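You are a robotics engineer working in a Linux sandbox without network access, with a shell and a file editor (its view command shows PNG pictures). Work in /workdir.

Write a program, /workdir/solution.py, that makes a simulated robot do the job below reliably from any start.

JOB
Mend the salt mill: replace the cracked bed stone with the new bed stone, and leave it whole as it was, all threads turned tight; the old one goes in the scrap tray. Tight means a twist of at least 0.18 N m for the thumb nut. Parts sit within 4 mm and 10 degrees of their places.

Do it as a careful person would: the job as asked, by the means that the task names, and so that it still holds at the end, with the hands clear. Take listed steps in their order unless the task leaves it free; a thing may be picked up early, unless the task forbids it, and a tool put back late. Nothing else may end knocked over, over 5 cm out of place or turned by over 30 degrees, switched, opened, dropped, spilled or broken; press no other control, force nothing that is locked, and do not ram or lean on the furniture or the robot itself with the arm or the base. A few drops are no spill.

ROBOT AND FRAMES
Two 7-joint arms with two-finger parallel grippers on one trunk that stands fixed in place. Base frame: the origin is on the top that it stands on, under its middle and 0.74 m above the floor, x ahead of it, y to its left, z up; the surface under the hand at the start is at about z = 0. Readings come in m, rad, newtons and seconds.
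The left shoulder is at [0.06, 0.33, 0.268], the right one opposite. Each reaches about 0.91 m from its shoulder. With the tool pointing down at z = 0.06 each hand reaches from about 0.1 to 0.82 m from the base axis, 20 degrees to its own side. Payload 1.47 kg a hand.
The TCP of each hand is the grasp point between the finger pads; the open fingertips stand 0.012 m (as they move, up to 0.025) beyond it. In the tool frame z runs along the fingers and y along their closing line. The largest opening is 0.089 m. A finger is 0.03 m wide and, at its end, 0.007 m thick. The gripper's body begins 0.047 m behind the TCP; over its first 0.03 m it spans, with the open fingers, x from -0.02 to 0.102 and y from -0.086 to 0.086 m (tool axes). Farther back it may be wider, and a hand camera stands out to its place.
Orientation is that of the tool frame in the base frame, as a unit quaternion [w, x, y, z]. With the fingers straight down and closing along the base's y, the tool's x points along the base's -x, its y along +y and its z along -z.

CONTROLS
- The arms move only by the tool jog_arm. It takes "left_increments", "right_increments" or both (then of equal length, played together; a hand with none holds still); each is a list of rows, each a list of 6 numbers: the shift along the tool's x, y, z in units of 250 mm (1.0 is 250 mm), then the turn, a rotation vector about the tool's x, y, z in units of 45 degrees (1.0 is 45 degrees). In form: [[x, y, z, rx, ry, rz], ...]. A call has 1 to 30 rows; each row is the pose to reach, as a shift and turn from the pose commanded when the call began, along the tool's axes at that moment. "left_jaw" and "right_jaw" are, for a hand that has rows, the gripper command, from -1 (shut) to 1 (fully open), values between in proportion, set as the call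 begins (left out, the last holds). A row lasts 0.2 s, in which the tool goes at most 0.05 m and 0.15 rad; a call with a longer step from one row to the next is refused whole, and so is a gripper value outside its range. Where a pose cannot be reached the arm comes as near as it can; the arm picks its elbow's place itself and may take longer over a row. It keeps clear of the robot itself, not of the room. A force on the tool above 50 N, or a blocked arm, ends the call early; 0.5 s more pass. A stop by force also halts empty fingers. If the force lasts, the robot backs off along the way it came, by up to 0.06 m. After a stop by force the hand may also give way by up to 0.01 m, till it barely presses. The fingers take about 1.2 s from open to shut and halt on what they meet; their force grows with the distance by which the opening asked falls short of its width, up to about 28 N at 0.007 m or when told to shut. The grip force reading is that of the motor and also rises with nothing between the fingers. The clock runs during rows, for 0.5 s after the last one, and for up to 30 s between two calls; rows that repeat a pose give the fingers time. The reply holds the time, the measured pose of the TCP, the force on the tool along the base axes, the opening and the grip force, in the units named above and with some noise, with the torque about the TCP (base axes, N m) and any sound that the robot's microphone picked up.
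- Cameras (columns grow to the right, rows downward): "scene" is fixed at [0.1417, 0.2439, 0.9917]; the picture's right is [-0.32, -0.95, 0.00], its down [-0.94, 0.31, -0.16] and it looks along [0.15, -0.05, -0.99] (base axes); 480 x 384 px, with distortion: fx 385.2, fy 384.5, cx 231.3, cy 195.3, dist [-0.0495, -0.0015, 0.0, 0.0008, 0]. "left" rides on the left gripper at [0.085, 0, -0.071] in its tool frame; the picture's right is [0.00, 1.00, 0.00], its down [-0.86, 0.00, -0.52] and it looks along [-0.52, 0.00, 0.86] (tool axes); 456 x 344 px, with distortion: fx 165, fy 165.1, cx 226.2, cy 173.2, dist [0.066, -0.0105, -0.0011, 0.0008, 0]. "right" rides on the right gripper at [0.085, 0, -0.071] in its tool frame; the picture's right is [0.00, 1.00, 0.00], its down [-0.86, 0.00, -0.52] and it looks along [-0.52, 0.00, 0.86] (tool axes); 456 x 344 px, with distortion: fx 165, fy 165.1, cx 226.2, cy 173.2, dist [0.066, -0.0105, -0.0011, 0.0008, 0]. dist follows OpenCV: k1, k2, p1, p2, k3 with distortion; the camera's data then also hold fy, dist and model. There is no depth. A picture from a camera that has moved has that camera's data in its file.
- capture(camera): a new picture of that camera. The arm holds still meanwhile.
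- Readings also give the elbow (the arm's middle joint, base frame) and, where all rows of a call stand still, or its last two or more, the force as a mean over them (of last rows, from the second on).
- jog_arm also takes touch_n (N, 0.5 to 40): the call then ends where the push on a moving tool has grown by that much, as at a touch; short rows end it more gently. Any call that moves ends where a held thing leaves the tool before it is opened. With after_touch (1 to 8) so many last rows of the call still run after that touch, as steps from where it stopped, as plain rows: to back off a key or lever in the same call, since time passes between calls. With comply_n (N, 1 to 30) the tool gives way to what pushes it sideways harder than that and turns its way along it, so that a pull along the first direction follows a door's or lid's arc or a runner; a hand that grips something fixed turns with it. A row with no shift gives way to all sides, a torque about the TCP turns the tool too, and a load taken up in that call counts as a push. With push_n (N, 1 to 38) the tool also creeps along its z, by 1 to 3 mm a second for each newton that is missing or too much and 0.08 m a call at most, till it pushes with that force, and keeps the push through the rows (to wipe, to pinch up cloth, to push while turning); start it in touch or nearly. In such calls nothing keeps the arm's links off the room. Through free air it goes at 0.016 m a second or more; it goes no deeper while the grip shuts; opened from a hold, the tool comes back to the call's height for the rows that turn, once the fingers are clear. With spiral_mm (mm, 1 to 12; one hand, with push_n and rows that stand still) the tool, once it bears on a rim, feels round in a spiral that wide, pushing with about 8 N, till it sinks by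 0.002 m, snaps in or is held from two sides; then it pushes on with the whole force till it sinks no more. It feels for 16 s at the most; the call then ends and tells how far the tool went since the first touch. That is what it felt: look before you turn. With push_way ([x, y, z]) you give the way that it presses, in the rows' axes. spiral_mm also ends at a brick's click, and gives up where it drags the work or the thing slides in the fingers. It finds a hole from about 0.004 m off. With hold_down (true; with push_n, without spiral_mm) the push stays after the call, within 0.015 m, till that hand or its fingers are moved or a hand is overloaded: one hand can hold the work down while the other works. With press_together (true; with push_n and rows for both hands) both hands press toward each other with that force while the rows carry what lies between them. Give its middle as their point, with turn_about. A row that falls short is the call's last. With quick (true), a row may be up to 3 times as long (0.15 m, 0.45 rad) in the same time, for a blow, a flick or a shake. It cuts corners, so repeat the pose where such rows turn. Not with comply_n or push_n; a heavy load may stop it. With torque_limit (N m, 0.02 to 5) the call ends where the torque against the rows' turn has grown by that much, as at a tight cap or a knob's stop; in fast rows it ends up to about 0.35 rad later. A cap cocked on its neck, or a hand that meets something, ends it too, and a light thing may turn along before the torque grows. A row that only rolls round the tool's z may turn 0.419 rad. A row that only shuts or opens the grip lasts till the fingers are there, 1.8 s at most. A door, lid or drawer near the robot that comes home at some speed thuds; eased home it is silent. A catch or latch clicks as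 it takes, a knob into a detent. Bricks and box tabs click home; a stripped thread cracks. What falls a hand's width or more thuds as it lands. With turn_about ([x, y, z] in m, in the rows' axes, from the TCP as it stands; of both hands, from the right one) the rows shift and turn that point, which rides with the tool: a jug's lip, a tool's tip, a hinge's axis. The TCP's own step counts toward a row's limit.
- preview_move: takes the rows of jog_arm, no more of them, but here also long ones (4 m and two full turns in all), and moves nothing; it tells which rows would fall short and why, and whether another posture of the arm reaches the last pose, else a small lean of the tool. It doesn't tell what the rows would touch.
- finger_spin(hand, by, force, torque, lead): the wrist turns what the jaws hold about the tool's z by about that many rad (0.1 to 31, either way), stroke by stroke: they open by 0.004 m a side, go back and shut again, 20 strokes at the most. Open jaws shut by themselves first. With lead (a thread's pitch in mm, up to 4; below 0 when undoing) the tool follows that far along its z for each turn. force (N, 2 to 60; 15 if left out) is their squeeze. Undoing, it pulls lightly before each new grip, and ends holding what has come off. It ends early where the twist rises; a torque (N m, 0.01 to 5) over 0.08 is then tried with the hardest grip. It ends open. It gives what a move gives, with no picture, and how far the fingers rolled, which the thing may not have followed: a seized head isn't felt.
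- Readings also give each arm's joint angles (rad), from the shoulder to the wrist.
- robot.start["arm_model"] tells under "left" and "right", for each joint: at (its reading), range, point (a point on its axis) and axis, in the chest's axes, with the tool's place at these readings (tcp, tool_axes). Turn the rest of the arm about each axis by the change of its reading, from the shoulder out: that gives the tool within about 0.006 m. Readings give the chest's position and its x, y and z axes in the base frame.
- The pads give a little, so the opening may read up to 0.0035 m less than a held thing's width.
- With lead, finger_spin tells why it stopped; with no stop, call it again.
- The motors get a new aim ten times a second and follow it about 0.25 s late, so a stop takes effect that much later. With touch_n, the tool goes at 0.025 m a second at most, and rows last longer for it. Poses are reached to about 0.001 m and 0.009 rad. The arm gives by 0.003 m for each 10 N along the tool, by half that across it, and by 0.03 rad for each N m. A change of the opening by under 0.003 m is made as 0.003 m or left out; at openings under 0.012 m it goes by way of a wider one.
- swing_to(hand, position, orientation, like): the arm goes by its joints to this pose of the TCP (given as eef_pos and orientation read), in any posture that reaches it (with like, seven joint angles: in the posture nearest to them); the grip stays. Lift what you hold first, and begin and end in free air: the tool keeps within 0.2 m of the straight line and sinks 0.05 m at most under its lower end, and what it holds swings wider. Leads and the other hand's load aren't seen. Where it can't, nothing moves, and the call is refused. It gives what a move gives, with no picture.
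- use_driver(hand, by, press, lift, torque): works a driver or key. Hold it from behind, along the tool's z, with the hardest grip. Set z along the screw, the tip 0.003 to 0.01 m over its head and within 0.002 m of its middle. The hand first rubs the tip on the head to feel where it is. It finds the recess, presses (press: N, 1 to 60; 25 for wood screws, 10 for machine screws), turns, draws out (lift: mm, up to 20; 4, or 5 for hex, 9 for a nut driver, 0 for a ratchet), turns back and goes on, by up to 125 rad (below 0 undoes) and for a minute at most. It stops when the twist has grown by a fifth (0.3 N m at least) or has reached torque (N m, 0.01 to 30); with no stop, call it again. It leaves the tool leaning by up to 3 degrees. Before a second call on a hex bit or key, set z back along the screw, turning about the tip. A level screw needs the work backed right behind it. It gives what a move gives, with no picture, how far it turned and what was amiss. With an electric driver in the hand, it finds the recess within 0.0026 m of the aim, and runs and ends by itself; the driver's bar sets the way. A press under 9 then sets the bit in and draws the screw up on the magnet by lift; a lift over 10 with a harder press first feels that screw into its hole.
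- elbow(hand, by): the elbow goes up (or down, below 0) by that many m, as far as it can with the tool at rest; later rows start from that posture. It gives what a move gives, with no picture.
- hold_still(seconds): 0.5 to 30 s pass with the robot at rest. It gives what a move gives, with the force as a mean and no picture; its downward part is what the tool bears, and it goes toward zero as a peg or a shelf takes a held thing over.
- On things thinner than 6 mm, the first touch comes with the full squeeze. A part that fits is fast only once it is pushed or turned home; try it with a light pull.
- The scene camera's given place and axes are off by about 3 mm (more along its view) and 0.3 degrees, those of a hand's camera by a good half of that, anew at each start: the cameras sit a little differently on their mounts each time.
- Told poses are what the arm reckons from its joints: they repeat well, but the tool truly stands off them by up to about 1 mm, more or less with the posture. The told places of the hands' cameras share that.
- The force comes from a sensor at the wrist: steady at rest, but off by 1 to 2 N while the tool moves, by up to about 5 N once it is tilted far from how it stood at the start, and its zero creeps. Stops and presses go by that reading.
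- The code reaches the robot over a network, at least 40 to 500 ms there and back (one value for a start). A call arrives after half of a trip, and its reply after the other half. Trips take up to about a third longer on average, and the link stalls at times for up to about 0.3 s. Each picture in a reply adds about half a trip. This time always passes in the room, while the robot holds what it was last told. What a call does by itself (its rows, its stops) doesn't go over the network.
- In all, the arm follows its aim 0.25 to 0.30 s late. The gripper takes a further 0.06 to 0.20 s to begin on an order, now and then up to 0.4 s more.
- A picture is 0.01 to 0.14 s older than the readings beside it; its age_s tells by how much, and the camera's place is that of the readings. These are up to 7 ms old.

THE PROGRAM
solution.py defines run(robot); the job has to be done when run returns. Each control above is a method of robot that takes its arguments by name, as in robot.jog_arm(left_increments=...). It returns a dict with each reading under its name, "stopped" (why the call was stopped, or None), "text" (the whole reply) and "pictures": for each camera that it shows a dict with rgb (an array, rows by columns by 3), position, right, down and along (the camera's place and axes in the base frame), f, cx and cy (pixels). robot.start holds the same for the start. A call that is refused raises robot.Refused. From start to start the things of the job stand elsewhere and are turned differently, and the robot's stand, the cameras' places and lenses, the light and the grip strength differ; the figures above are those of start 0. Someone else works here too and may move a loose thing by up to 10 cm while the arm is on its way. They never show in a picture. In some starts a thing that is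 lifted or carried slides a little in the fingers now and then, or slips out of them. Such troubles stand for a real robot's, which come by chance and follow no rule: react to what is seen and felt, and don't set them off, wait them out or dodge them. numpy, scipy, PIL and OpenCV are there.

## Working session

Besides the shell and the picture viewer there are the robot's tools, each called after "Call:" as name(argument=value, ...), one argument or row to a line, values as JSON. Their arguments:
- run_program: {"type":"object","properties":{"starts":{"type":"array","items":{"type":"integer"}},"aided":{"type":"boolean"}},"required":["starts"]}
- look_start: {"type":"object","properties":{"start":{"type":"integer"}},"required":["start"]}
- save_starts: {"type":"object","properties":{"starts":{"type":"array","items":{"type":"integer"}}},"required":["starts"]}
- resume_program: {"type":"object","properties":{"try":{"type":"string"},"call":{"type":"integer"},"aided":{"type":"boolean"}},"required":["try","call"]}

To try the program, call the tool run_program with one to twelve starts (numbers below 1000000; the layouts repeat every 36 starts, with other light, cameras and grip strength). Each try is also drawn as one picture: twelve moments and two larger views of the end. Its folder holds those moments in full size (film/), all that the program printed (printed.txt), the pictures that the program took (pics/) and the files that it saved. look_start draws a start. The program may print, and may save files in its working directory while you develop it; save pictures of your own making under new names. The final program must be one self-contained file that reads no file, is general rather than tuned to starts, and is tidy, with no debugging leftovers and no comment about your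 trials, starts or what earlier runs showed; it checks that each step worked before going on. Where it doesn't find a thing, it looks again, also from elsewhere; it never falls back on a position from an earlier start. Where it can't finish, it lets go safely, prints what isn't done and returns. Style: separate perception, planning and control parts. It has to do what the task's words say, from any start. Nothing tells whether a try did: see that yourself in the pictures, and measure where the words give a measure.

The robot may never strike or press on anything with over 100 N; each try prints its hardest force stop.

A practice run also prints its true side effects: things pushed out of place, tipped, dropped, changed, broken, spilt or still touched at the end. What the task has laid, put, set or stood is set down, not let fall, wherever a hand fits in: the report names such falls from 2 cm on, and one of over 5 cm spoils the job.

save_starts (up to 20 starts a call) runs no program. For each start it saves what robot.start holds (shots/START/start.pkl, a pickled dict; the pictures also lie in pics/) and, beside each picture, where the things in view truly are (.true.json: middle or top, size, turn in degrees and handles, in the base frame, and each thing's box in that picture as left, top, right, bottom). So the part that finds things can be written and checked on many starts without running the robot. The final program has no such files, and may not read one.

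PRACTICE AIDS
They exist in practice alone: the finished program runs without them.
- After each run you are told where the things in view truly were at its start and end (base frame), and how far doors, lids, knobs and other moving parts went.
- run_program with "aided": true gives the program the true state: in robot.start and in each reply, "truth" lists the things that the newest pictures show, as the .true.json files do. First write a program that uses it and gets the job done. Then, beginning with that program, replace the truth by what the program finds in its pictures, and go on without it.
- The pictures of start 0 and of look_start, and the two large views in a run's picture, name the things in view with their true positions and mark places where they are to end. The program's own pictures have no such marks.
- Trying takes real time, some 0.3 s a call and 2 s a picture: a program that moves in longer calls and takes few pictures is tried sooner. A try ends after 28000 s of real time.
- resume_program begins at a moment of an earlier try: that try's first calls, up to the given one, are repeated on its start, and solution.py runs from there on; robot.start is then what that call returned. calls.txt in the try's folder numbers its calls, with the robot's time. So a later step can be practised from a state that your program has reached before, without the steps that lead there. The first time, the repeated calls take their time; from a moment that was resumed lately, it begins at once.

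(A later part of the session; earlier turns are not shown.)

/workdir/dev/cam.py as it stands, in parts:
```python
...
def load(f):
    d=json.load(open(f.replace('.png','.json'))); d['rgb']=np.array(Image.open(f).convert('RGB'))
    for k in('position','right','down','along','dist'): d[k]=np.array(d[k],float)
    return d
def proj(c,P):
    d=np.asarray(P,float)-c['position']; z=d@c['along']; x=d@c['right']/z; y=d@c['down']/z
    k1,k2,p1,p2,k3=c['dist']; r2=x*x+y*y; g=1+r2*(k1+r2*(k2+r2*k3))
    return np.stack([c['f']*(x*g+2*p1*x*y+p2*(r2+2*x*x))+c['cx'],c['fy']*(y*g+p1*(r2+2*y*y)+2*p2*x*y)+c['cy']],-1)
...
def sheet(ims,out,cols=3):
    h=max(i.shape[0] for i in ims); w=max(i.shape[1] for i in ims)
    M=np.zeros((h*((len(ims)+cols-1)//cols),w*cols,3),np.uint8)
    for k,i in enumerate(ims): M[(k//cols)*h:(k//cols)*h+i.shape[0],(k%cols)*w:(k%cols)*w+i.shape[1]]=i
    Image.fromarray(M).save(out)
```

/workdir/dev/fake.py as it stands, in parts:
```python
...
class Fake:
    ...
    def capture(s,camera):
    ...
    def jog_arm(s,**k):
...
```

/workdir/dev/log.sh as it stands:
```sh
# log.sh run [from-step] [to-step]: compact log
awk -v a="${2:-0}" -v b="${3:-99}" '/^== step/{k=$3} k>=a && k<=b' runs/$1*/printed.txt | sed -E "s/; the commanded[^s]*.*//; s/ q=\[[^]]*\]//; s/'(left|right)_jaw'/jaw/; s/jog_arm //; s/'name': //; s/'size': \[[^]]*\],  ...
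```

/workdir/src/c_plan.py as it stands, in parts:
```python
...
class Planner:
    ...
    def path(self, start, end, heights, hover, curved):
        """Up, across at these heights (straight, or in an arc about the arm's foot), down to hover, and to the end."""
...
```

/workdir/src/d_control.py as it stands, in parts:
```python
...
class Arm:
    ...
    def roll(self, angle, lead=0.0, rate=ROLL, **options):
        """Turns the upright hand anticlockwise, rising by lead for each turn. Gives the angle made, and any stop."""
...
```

```bash
cd /workdir && bash dev/log.sh 023_start31 3 3 | cut -c1-200 | head -40; echo; bash dev/log.sh 023_start16 10 10 | cut -c1-220| head -22
```

```text
== step 3 take the crank off at 152.6 s, real 169 s, cpu 5 s, calls 95
   156.1 l n=12 {jaw: -0.19} p=[0.1101, -0.0684, 0.1668] yaw=90 F=[-0.5, 0.1, 0.3] Tz=0.0 g=0.0363
   157.0 l n=1  p=[0.1095, -0.069, 0.1456] yaw=90 F=[-0.4, -0.3, 0.2] Tz=0.01 g=0.0363
   159.2 l n=7 {'touch_n': 5.0} p=[0.1097, -0.0692, 0.1149] yaw=90 F=[-0.5, 0.2, 0.5] Tz=0.0 g=0.0363
   160.8 l n=1 {jaw: -1.0} p=[0.1099, -0.0692, 0.115] yaw=90 F=[-0.8, 0.0, 0.6] Tz=-0.01 g=0.014
   162.6 l n=5  p=[0.1104, -0.0689, 0.1672] yaw=90 F=[-0.4, -0.1, -1.0] Tz=0.0 g=0.014
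   166.2 l n=10  p=[0.3202, -0.1996, 0.1675] yaw=90 F=[-0.7, 0.3, -1.5] Tz=-0.01 g=0.014
        view 13
   true {'mill crank', 'centre': [0.32, -0.194, 0.155], 'yaw': 90.0, 'tilt': 7
   held: seen - reckoned (mm, deg) [-0.3  0.3  0.7] 0.0
   167.8 l n=2  p=[0.3198, -0.2008, 0.0975] yaw=90 F=[0.1, -0.1, 0.4] Tz=0.01 g=0.014
   171.5 l n=16 {'touch_n': 3.0} p=[0.32, -0.2003, 0.0356] yaw=90 F=[-0.4, 0.5, -0.4] Tz=0.0 g=0.014 row 15 (left hand): TOUCH
Mishap: the crank did not come to stand where it should.
   175.1 l n=14  p=[0.3204, -0.2, 0.1675] yaw=90 F=[-0.3, -0.3, -0.9] Tz=0.0 g=0.014
   176.8 l n=1  p=[0.3201, -0.2003, 0.1671] yaw=90 F=[-0.2, -0.4, -0.9] Tz=0.0 g=0.014
        view 14
   true {'mill crank', 'centre': [0.32, -0.195, 0.155], 'yaw': 90.0, 'tilt': 6
   held: seen - reckoned (mm, deg) [-0.3  0.2  0.5] 0.0
   178.4 l n=2  p=[0.3201, -0.1999, 0.097] yaw=90 F=[-0.1, -0.1, -0.4] Tz=0.02 g=0.014
   182.2 l n=16 {'touch_n': 3.0} p=[0.3197, -0.1994, 0.0331] yaw=90 F=[-0.4, 0.5, 0.2] Tz=0.01 g=0.0 row 15 (left hand): TOUCH
Mishap: the crank left the fingers.
   184.0 l n=1 {jaw: -0.32} p=[0.3199, -0.1994, 0.0334] yaw=90 F=[-0.2, -0.1, 0.5] Tz=0.0 g=0.0299
   187.6 l n=14  p=[0.3199, -0.1995, 0.1672] yaw=90 F=[-0.3, 0.2, 0.4] Tz=-0.01 g=0.0299
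   189.3 l n=1 {jaw: 1.0} p=[0.32, -0.1994, 0.1671] yaw=90 F=[-0.2, 0.0, 0.5] Tz=0.0 g=0.0883
        view 15
   true {'mill crank', 'centre': [0.322, -0.196, 0.018], 'yaw': 92.0, 'tilt': 0
   191.6 l n=1 {jaw: -0.19} p=[0.3225, -0.1996, 0.1671] yaw=92 F=[-0.2, 0.0, 0.5] Tz=0.0 g=0.0363
        view 16
   true {'mill crank', 'centre': [0.322, -0.196, 0.018], 'yaw': 92.0, 'tilt': 0
   193.2 l n=2  p=[0.3226, -0.2003, 0.098] yaw=92 F=[-0.2, -0.1, 1.4] Tz=0.0 g=0.0363
   195.7 l n=9 {'touch_n': 5.0} p=[0.3223, -0.1994, 0.0567] yaw=92 F=[-0.1, 0.0, 0.2] Tz=0.01 g=0.0363
        view 17
   true {'mill crank', 'centre': [0.322, -0.196, 0.018], 'yaw': 92.0, 'tilt': 0
   197.1 l n=1  p=[0.322, -0.1993, 0.0571] yaw=92 F=[-0.4, -0.2, 0.1] Tz=0.0 g=0.0363
   199.1 l n=6 {'touch_n': 5.0} p=[0.3221, -0.1999, 0.027] yaw=92 F=[-0.5, -0.1, 0.4] Tz=0.01 g=0.0363
   200.8 l n=1 {jaw: -1.0} p=[0.3223, -0.1996, 0.0266] yaw=92 F=[-0.7, 0.3, 1.5] Tz=0.02 g=0.014
   202.7 l n=5  p=[0.3217, -0.1998, 0.1668] yaw=92 F=[-0.1, 0.1, -0.4] Tz=0.0 g=0.014
   204.4 l n=1  p=[0.3201, -0.2001, 0.1667] yaw=92 F=[-0.2, -0.2, -0.4] Tz=0.0 g=0.014
        view 18
   true {'mill crank', 'centre': [0.32, -0.197, 0.158], 'yaw': 92.0, 'tilt': 0

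== step 10 fit the crank at 329.2 s, real 353 s, cpu 8 s, calls 173
   334.3 l n=16 {jaw: -0.19} p=[0.431, 0.0489, 0.1672] yaw=-90 F=[0.6, 0.4, 0.6] Tz=0.0 g=0.036
        view 24
   true {'mill crank', 'centre': [0.43, 0.046, 0.018], 'yaw': -90.0, 'tilt': 0
   336.1 l n=2  p=[0.4303, 0.0494, 0.0967] yaw=-90 F=[0.1, 0.2, 0.6] Tz=0.0 g=0.036
   338.6 l n=8 {'touch_n': 5.0} p=[0.43, 0.0495, 0.0571] yaw=-90 F=[0.5, 0.2, 0.6] Tz=-0.01 g=0.036
        view 25
   true {'mill crank', 'centre': [0.43, 0.046, 0.018], 'yaw': -90.0, 'tilt': 0
   340.1 l n=1  p=[0.43, 0.0495, 0.0573] yaw=-90 F=[0.5, 0.2, 0.7] Tz=0.0 g=0.036
   342.4 l n=7 {'touch_n': 5.0} p=[0.4303, 0.0491, 0.027] yaw=-90 F=[0.1, 0.1, 0.6] Tz=0.0 g=0.036
   344.1 l n=1 {jaw: -1.0} p=[0.4302, 0.0491, 0.0271] yaw=-90 F=[0.4, -0.1, 0.4] Tz=0.01 g=0.0141
   345.8 l n=5  p=[0.4293, 0.0499, 0.1388] yaw=-90 F=[0.5, 0.1, 0.0] Tz=-0.01 g=0.0 row 5 (left hand): the held thing left the tool
Mishap: the crank left the fingers.
   347.4 l n=1 {jaw: -0.32} p=[0.4297, 0.0498, 0.1388] yaw=-90 F=[0.4, 0.1, 0.5] Tz=-0.01 g=0.0301
   348.9 l n=3  p=[0.4299, 0.0501, 0.1675] yaw=-90 F=[0.6, 0.0, 0.3] Tz=-0.01 g=0.0301
   351.0 l n=1 {jaw: 1.0} p=[0.4301, 0.05, 0.1673] yaw=-90 F=[0.6, 0.1, 0.3] Tz=-0.01 g=0.0888
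        view 26
   true {'mill crank', 'centre': [0.416, 0.06, 0.011], 'yaw': -120.0, 'tilt': 90
   353.5 l n=4 {jaw: -0.19} p=[0.4266, 0.079, 0.1669] yaw=-120 F=[0.4, 0.0, 0.3] Tz=-0.01 g=0.0355
        view 27
   true {'mill crank', 'centre': [0.416, 0.06, 0.011], 'yaw': -120.0, 'tilt': 90
   355.3 l n=2  p=[0.4267, 0.0782, 0.0964] yaw=-120 F=[0.2, 0.2, 0.0] Tz=-0.01 g=0.0355
```

View /workdir/runs/023_start35/film.png

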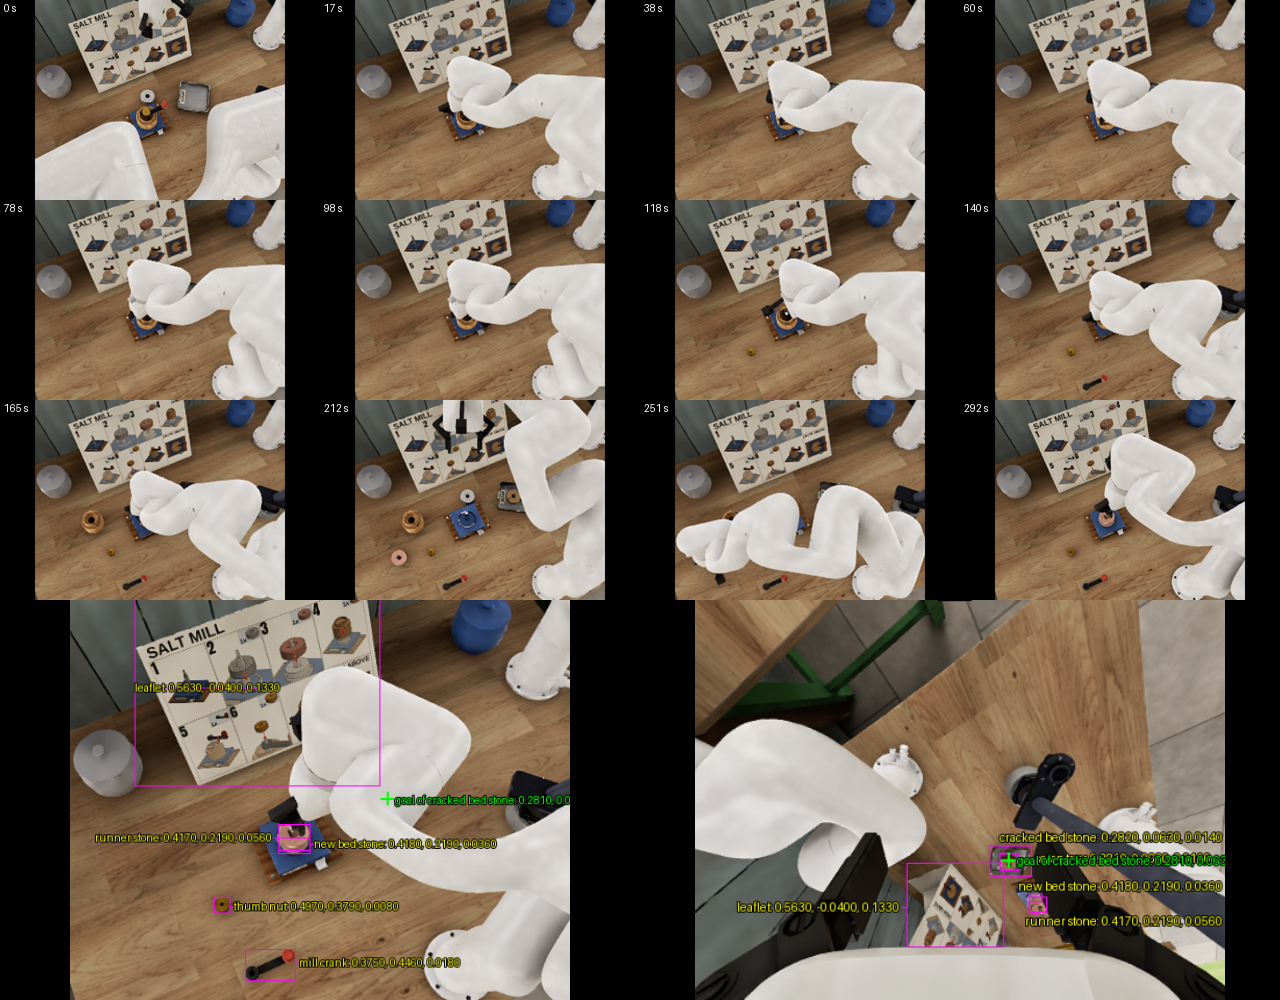

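```bash
cd /workdir && tail -14 runs/023_start35/calls.txt | cut -c1-200; cat > solution.py <<'EOF'
import numpy as np
def run(robot):
    def show(tag):
        r=robot.capture(camera='left')
        for t in r['truth']:
            if 'hopper' in t['name']: print(tag,t['centre'],t['tilt'],t['foot_top_z'])
    show('resumed')
    for k in range(4):
        r=robot.hold_still(seconds=0.5); print(r['time'],r['left_finger_gap'],r['left_eef_pos'],r['stopped']); show('still')
EOF
```

```text
157 274.9 s capture
158 276.1 s jog_arm
159 278.4 s jog_arm
160 278.6 s capture
161 279.5 s jog_arm
162 281.4 s jog_arm
163 283.3 s jog_arm
164 285.0 s jog_arm
165 285.4 s preview_move
166 287.3 s jog_arm
167 289.6 s jog_arm
168 289.8 s capture
169 290.5 s preview_move
170 292.2 s jog_arm
```

Call:
resume_program(
  try="runs/023_start35",
  call=165,
  aided=true,
)

```text
start 35: the program ran to its end; ended at 291 s after 9 calls; force stops 0; side effects: sm hopper is still touched; picture: runs/024_start35/film.png
truly, at the start (base frame, m): new bed stone middle [0.452, 0.126, 0.01], turned 155.0 degrees; runner stone middle [0.417, 0.219, 0.056], turned -135.0 degrees; wooden hopper middle [0.417, 0.219, 0.057], turned -135.0 degrees; mill crank middle [0.393, 0.195, 0.106], turned -135.0 degrees; thumb nut middle [0.417, 0.219, 0.108], turned -135.0 degrees; scrap top [0.281, 0.063, 0.004], turned -78.0 degrees; leaflet middle [0.563, -0.04, 0.133], turned -135.0 degrees; scrap tray middle [0.281, 0.063, 0.01], turned -78.0 degrees
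truly, at the end (base frame, m): new bed stone middle [0.418, 0.219, 0.036], turned 75.0 degrees; runner stone middle [0.417, 0.219, 0.056], turned -135.0 degrees; wooden hopper middle [0.607, 0.3, 0.159], turned -135.0 degrees; mill crank middle [0.375, 0.446, 0.018], turned -135.0 degrees; thumb nut middle [0.497, 0.379, 0.008], turned -87.0 degrees; cracked bed stone middle [0.282, 0.063, 0.014], turned 173.0 degrees; scrap top [0.281, 0.063, 0.004], turned -78.0 degrees; salt crock middle [0.806, 0.212, 0.059], turned -135.0 degrees; leaflet middle [0.563, -0.04, 0.133], turned -135.0 degrees; scrap tray middle [0.281, 0.063, 0.01], turned -78.0 degrees
resumed [0.607, 0.3, 0.159] 0 [0.128, 0.189]
286.8 0.0768 [0.6069, 0.2994, 0.1764] None
still [0.607, 0.3, 0.159] 0 [0.128, 0.189]
288.2 0.0768 [0.6069, 0.2993, 0.1764] None
still [0.607, 0.3, 0.159] 0 [0.128, 0.189]
289.6 0.0768 [0.6069, 0.2994, 0.1764] None
still [0.607, 0.3, 0.159] 0 [0.128, 0.189]
290.9 0.0768 [0.6069, 0.2993, 0.1764] None
still [0.607, 0.3, 0.159] 0 [0.128, 0.189]
```

```bash
cd /workdir && cat > solution.py <<'EOF'
import numpy as np
from scipy.spatial.transform import Rotation
def run(robot):
    def show(tag):
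        r=robot.capture(camera='left')
        for t in r['truth']:
            if 'hopper' in t['name']: print(tag,t['centre'],t['tilt'],t['foot_top_z'])
    r=robot.start
    R=Rotation.from_quat(np.roll(r['left_orientation'],-1)).as_matrix()
    d=(np.array([0.417,0.219,0.176])-r['left_eef_pos'])@R/0.25
    for rows in ([0.2,0.4,0.6],[0.2,0.4]):
        r=robot.jog_arm(left_increments=[[*(d*k),0,0,0] for k in rows]); print(r['time'],r['left_finger_gap'],r['left_eef_pos'],r['stopped'],r['text'][-100:]); show('moved')
EOF
```

```text
(no output)
```

Call:
resume_program(
  try="runs/023_start35",
  call=165,
  aided=true,
)

```text
start 35: the program ran to its end; ended at 288 s after 4 calls; force stops 0; side effects: none; picture: runs/025_start35/film.png
truly, at the start (base frame, m): new bed stone middle [0.452, 0.126, 0.01], turned 155.0 degrees; runner stone middle [0.417, 0.219, 0.056], turned -135.0 degrees; wooden hopper middle [0.417, 0.219, 0.057], turned -135.0 degrees; mill crank middle [0.393, 0.195, 0.106], turned -135.0 degrees; thumb nut middle [0.417, 0.219, 0.108], turned -135.0 degrees; scrap top [0.281, 0.063, 0.004], turned -78.0 degrees; leaflet middle [0.563, -0.04, 0.133], turned -135.0 degrees; scrap tray middle [0.281, 0.063, 0.01], turned -78.0 degrees
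truly, at the end (base frame, m): new bed stone middle [0.418, 0.219, 0.036], turned 75.0 degrees; runner stone middle [0.417, 0.219, 0.056], turned -135.0 degrees; wooden hopper middle [0.561, 0.306, 0.031], turned 37.0 degrees; mill crank middle [0.375, 0.446, 0.018], turned -135.0 degrees; thumb nut middle [0.497, 0.379, 0.008], turned -87.0 degrees; cracked bed stone middle [0.282, 0.063, 0.014], turned 173.0 degrees; scrap top [0.281, 0.063, 0.004], turned -78.0 degrees; leaflet middle [0.563, -0.04, 0.133], turned -135.0 degrees; scrap tray middle [0.281, 0.063, 0.01], turned -78.0 degrees; salt crock middle [0.806, 0.212, 0.059], turned -135.0 degrees
287.1 0.0589 [0.4927, 0.2501, 0.1754] stopped in row 3 (left hand): the held thing left the tool; the commanded pose is now the measured one opped in row 3 (left hand): the held thing left the tool; the commanded pose is now the measured one
moved [0.627, 0.359, 0.047] 75 [-0.002, 0.095]
288.1 0.0 [0.483, 0.246, 0.1751] stopped in row 1 (left hand): the held thing left the tool; the commanded pose is now the measured one opped in row 1 (left hand): the held thing left the tool; the commanded pose is now the measured one
moved [0.561, 0.306, 0.031] 180 [0.0, 0.061]
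```

```bash
cd /workdir && sed -i 's/for rows in (\[0.2,0.4,0.6\],\[0.2,0.4\]):/for rows in [np.linspace(0,0.3,7)[1:]]*3+[[0,0]]:/' solution.py && sed -i "s/,r\['text'\]\[-100:\])/,r['left_grip_force'],r['left_force'])/" solution.py && tail -3 solution.py
```

```text
    d=(np.array([0.417,0.219,0.176])-r['left_eef_pos'])@R/0.25
    for rows in [np.linspace(0,0.3,7)[1:]]*3+[[0,0]]:
        r=robot.jog_arm(left_increments=[[*(d*k),0,0,0] for k in rows]); print(r['time'],r['left_finger_gap'],r['left_eef_pos'],r['stopped'],r['left_grip_force'],r['left_force']); show('moved')
```

Call:
resume_program(
  try="runs/023_start35",
  call=165,
  aided=true,
)

```text
start 35: the program ran to its end; ended at 293 s after 8 calls; force stops 0; side effects: none; picture: runs/026_start35/film.png
truly, at the start (base frame, m): new bed stone middle [0.452, 0.126, 0.01], turned 155.0 degrees; runner stone middle [0.417, 0.219, 0.056], turned -135.0 degrees; wooden hopper middle [0.417, 0.219, 0.057], turned -135.0 degrees; mill crank middle [0.393, 0.195, 0.106], turned -135.0 degrees; thumb nut middle [0.417, 0.219, 0.108], turned -135.0 degrees; scrap top [0.281, 0.063, 0.004], turned -78.0 degrees; leaflet middle [0.563, -0.04, 0.133], turned -135.0 degrees; scrap tray middle [0.281, 0.063, 0.01], turned -78.0 degrees
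truly, at the end (base frame, m): new bed stone middle [0.418, 0.219, 0.036], turned 75.0 degrees; runner stone middle [0.417, 0.219, 0.056], turned -135.0 degrees; wooden hopper middle [0.705, 0.558, 0.031], turned 72.0 degrees; mill crank middle [0.375, 0.446, 0.018], turned -135.0 degrees; thumb nut middle [0.497, 0.379, 0.008], turned -87.0 degrees; cracked bed stone middle [0.282, 0.063, 0.014], turned 173.0 degrees; scrap top [0.281, 0.063, 0.004], turned -78.0 degrees; scrap tray middle [0.281, 0.063, 0.01], turned -78.0 degrees; leaflet middle [0.563, -0.04, 0.133], turned -135.0 degrees; salt crock middle [0.806, 0.212, 0.059], turned -135.0 degrees
287.3 0.0768 [0.55, 0.2747, 0.1753] None 26.7 [0.0, -0.4, -1.2]
moved [0.55, 0.275, 0.158] 0 [0.127, 0.189]
289.6 0.0581 [0.4926, 0.25, 0.1756] stopped in row 6 (left hand): the held thing left the tool; the commanded pose is now the measured one 0.9 [-0.1, -0.4, -0.5]
moved [0.67, 0.492, 0.049] 119 [-0.003, 0.1]
291.7 0.0 [0.4355, 0.2256, 0.1752] None 20.8 [-0.3, -0.4, -0.4]
moved [0.705, 0.558, 0.031] 180 [0.0, 0.061]
293.0 0.0 [0.4359, 0.2261, 0.1751] None 20.4 [-0.2, -0.5, -0.4]
moved [0.705, 0.558, 0.031] 180 [0.0, 0.061]
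```

```bash
cd /workdir && cat > solution.py <<'EOF'
import numpy as np
from scipy.spatial.transform import Rotation
def run(robot):
    def show():
        r=robot.capture(camera='left')
        return [(t['centre'],t['tilt'],t['yaw']) for t in r['truth'] if 'hopper' in t['name']]
    r=robot.start
    R=Rotation.from_quat(np.roll(r['left_orientation'],-1)).as_matrix()
    d=(np.array([0.417,0.219,0.176])-r['left_eef_pos'])@R/0.25
    after=0
    for rows in [np.linspace(0,0.3,7)[1:]]+[[0.025]]*16:
        r=robot.jog_arm(left_increments=[[*(d*k),0,0,0] for k in rows]); print(r['time'],r['left_finger_gap'],r['left_eef_pos'],bool(r['stopped']),r['left_grip_force'],r['left_force'],show())
        after+=r['left_finger_gap']<0.07
        if after>2: break
EOF
python3 - <<'EOF'
import pickle,cv2,sys,numpy as np
sys.path.insert(0,'/workdir/dev')
from cam import sheet
ims=[]
for f in ('023_start35/view020','023_start35/view021','023_start9/view020','023_start9/view010'):
    v=pickle.load(open(f'/workdir/runs/{f}.pkl','rb')); im=cv2.imdecode(v['pic']['rgb'],1)
    ims.append(cv2.resize(im[::-1,::-1][60:300,108:348],None,fx=2,fy=2,interpolation=cv2.INTER_CUBIC))
sheet(ims,'/workdir/dev/v.png',2)
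EOF
```

```text
(no output)
```

Call:
resume_program(
  try="runs/023_start35",
  call=165,
  aided=true,
)

```text
start 35: the program ran to its end; ended at 300 s after 24 calls; force stops 0; side effects: none; picture: runs/027_start35/film.png
truly, at the start (base frame, m): new bed stone middle [0.452, 0.126, 0.01], turned 155.0 degrees; runner stone middle [0.417, 0.219, 0.056], turned -135.0 degrees; wooden hopper middle [0.417, 0.219, 0.057], turned -135.0 degrees; mill crank middle [0.393, 0.195, 0.106], turned -135.0 degrees; thumb nut middle [0.417, 0.219, 0.108], turned -135.0 degrees; scrap top [0.281, 0.063, 0.004], turned -78.0 degrees; leaflet middle [0.563, -0.04, 0.133], turned -135.0 degrees; scrap tray middle [0.281, 0.063, 0.01], turned -78.0 degrees
truly, at the end (base frame, m): new bed stone middle [0.418, 0.219, 0.036], turned 75.0 degrees; runner stone middle [0.417, 0.219, 0.056], turned -135.0 degrees; wooden hopper middle [0.672, 0.299, 0.039], turned 115.0 degrees; mill crank middle [0.375, 0.446, 0.018], turned -135.0 degrees; thumb nut middle [0.497, 0.379, 0.008], turned -87.0 degrees; cracked bed stone middle [0.282, 0.063, 0.014], turned 173.0 degrees; scrap top [0.281, 0.063, 0.004], turned -78.0 degrees; leaflet middle [0.563, -0.04, 0.133], turned -135.0 degrees; salt crock middle [0.806, 0.212, 0.059], turned -135.0 degrees; scrap tray middle [0.281, 0.063, 0.01], turned -78.0 degrees
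287.3 0.0768 [0.55, 0.2747, 0.1753] False 26.7 [0.0, -0.4, -1.2] [([0.55, 0.275, 0.158], 0, -135.0)]
288.4 0.0768 [0.5454, 0.2732, 0.1761] False 26.4 [0.0, -0.6, -1.1] [([0.545, 0.274, 0.159], 0, -135.0)]
289.5 0.0768 [0.5402, 0.2699, 0.1758] False 26.8 [-0.1, -0.5, -1.0] [([0.54, 0.271, 0.158], 0, -135.0)]
290.6 0.0768 [0.5362, 0.2685, 0.1756] False 26.9 [0.0, -0.5, -0.9] [([0.536, 0.269, 0.158], 0, -135.0)]
291.8 0.0768 [0.5309, 0.2667, 0.176] False 27.1 [0.1, -0.7, -0.7] [([0.531, 0.267, 0.158], 0, -135.0)]
292.9 0.0768 [0.5265, 0.2644, 0.1759] False 27.0 [-0.1, -0.7, -1.0] [([0.526, 0.265, 0.158], 0, -135.0)]
294.0 0.0768 [0.5217, 0.2627, 0.1755] False 26.8 [-0.1, -0.8, -1.1] [([0.521, 0.263, 0.158], 0, -135.0)]
295.2 0.0768 [0.5164, 0.2605, 0.1754] False 26.7 [0.0, -0.7, -0.9] [([0.516, 0.261, 0.158], 0, -135.0)]
296.3 0.0768 [0.5127, 0.2582, 0.1764] False 0.1 [0.0, -0.6, -1.0] [([0.512, 0.259, 0.104], 2, -135.0)]
297.2 0.0312 [0.5106, 0.2578, 0.1753] True 1.6 [0.0, -0.8, -0.7] [([0.687, 0.258, 0.039], 95, -72.0)]
298.3 0.0 [0.5055, 0.2559, 0.1754] False 21.6 [0.0, -0.8, -0.5] [([0.674, 0.296, 0.039], 90, 115.0)]
299.4 0.0 [0.5012, 0.2531, 0.1753] False 21.2 [0.1, -0.8, -0.6] [([0.672, 0.299, 0.039], 90, 115.0)]
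```

View /workdir/dev/v.png

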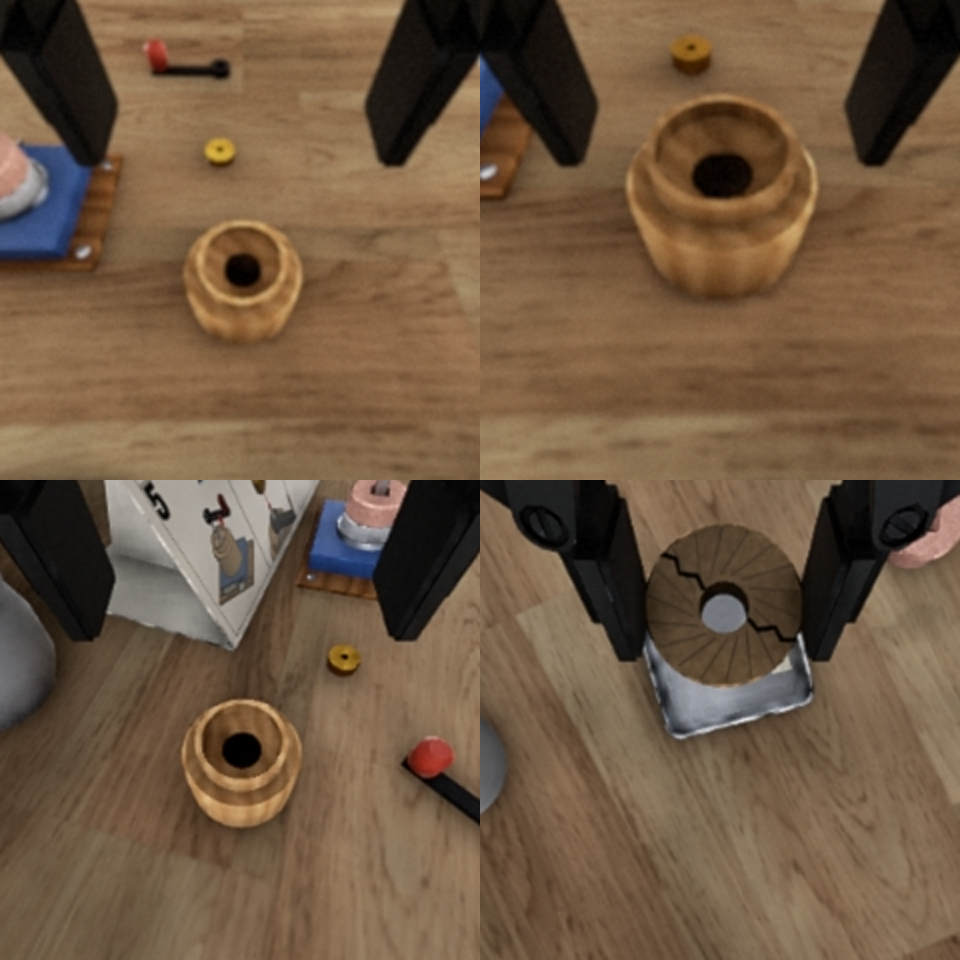

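```bash
cd /workdir && cat > dev/data.py <<'EOF'
import pickle,glob,cv2,numpy as np,json,os
def views(pattern='02[23]_start*'):
    for f in sorted(glob.glob(f'/workdir/runs/{pattern}/view*.pkl')):
        yield load(f)
def load(f):
    if not f.startswith('/'): f='/workdir/runs/'+f+'.pkl'
    v=pickle.load(open(f,'rb')); v['pic']['rgb']=cv2.imdecode(v['pic']['rgb'],1); v['name']='/'.join(f.split('/')[-2:])[:-4]
    v['T']={t['name']:t for t in v['truth'] or []}
    return v
EOF
python3 - <<'EOF'
import sys; sys.path.insert(0,'dev')
from data import *; from cam import sheet
V=list(views('023_start9'))
print({k:(v if k!='rgb' else v.shape) for k,v in V[0]['pic'].items()})
ims=[]
for v in V:
    im=v['pic']['rgb'][::-1,::-1][20:320,78:378].copy(); im=cv2.resize(im,(240,240),interpolation=cv2.INTER_AREA)
    cv2.putText(im,v['name'][-2:]+' '+v['caller'][-2][:12],(2,12),0,0.45,(255,255,0),1); ims.append(im)
sheet(ims,'dev/v.png',7)
EOF
```

```text
{'position': array([0.3625, 0.4317, 0.2358]), 'right': array([ 0.966 , -0.2585,  0.0011]), 'down': array([-0.2217, -0.8263,  0.5177]), 'along': array([-0.1328, -0.5004, -0.8555]), 'f': 165.0, 'cx': 226.2, 'cy': 173.2, 'fy': 165.1, 'dist': array([ 0.066 , -0.0105, -0.0011,  0.0008,  0.    ]), 'model': 'radial', 'age_s': 0.043, 'rgb': (344, 456, 3)}
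```

View /workdir/dev/v.png

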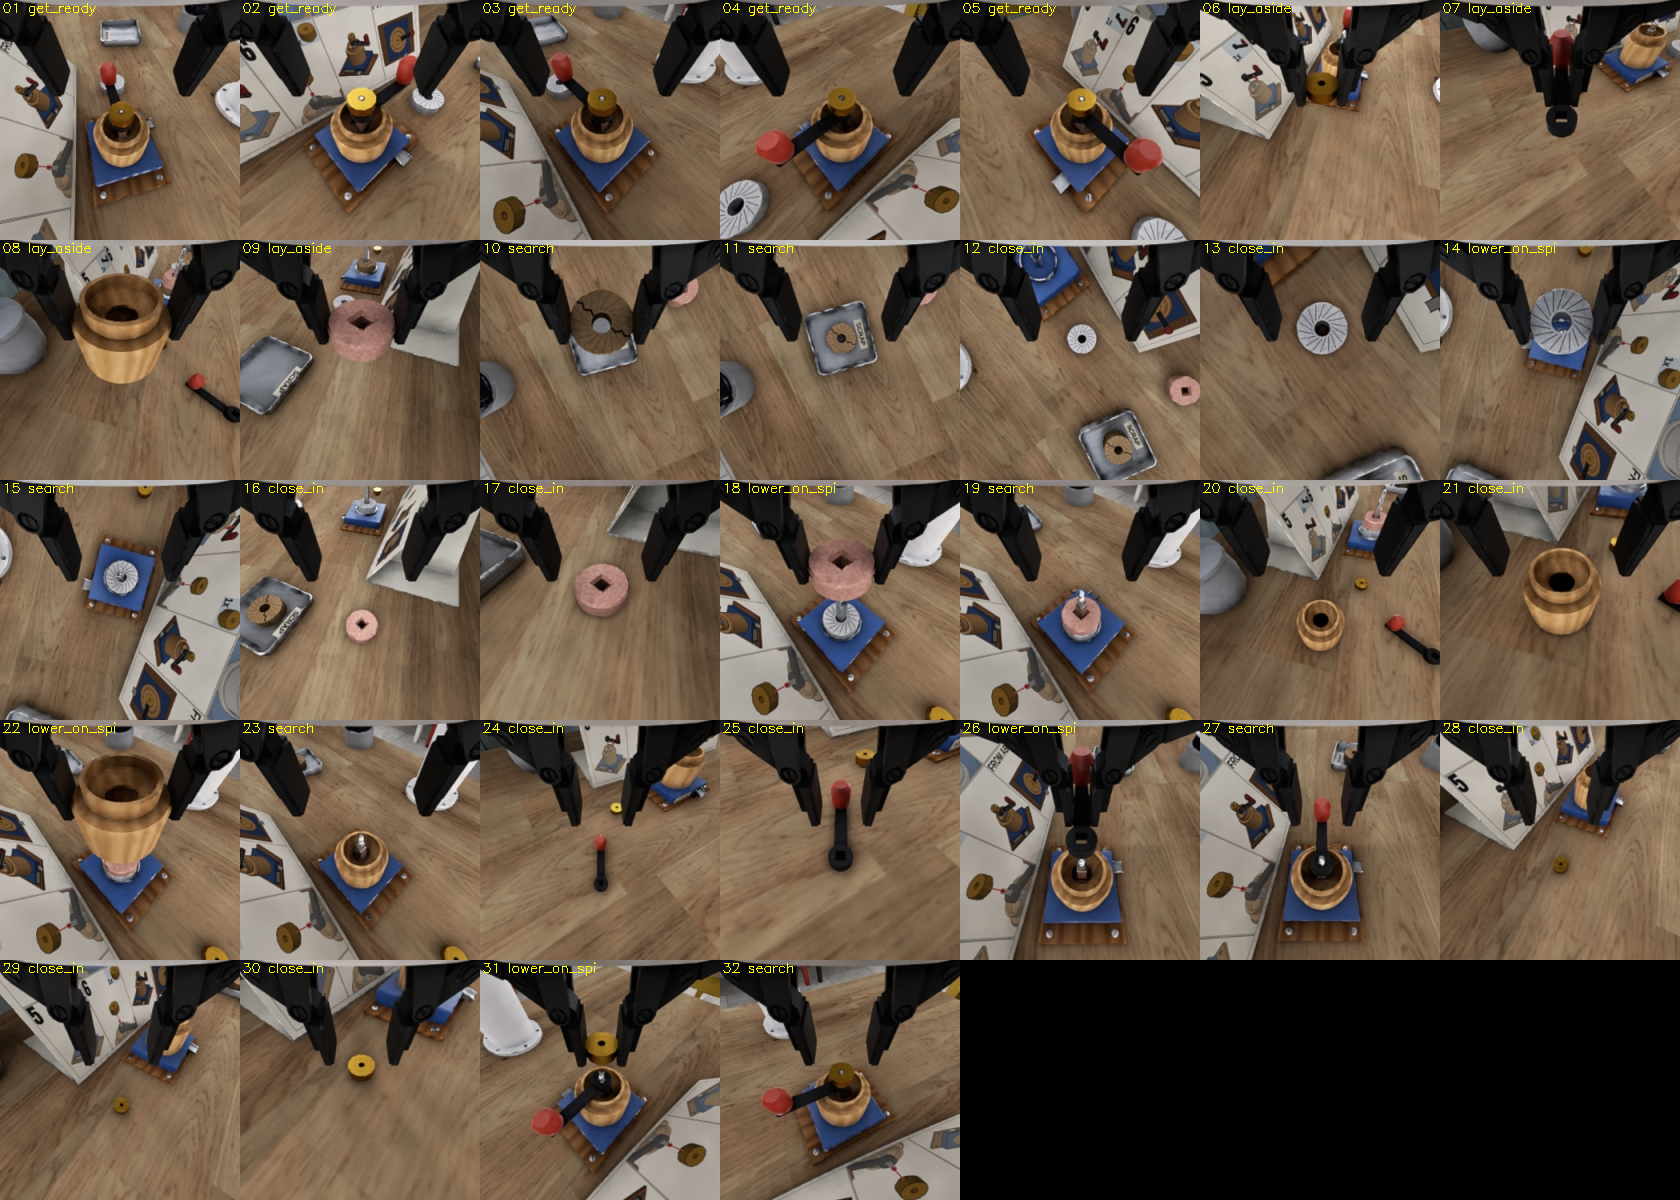

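```bash
cd /workdir && python3 - <<'EOF'
import sys; sys.path.insert(0,'dev')
from data import *; from cam import sheet,proj,vrect
ims=[]
for n,name,half in (('023_start9/view008','wooden hopper',0.055),('023_start9/view021','wooden hopper',0.055),('023_start9/view020','wooden hopper',0.055),('023_start9/view007','mill crank',0.06),('023_start16/view027','mill crank',0.06),('023_start9/view004','mill crank',0.06)):
    v=load(n); t=v['T'][name]; c=v['pic']; uv=proj(c,t['centre']); d=np.linalg.norm(np.array(t['centre'])-c['position']); r=half/d*165*1.15
    s=260/r; M=np.array([[-s,0,260+s*uv[0]],[0,-s,260+s*uv[1]]]); im=cv2.warpAffine(c['rgb'],M,(520,520),flags=cv2.INTER_CUBIC)
    if 'crank' in name: im=(255*(im/255.)**0.55).astype(np.uint8)
    ims.append(im)
sheet(ims,'dev/v.png',3)
EOF
```

```text
(no output)
```

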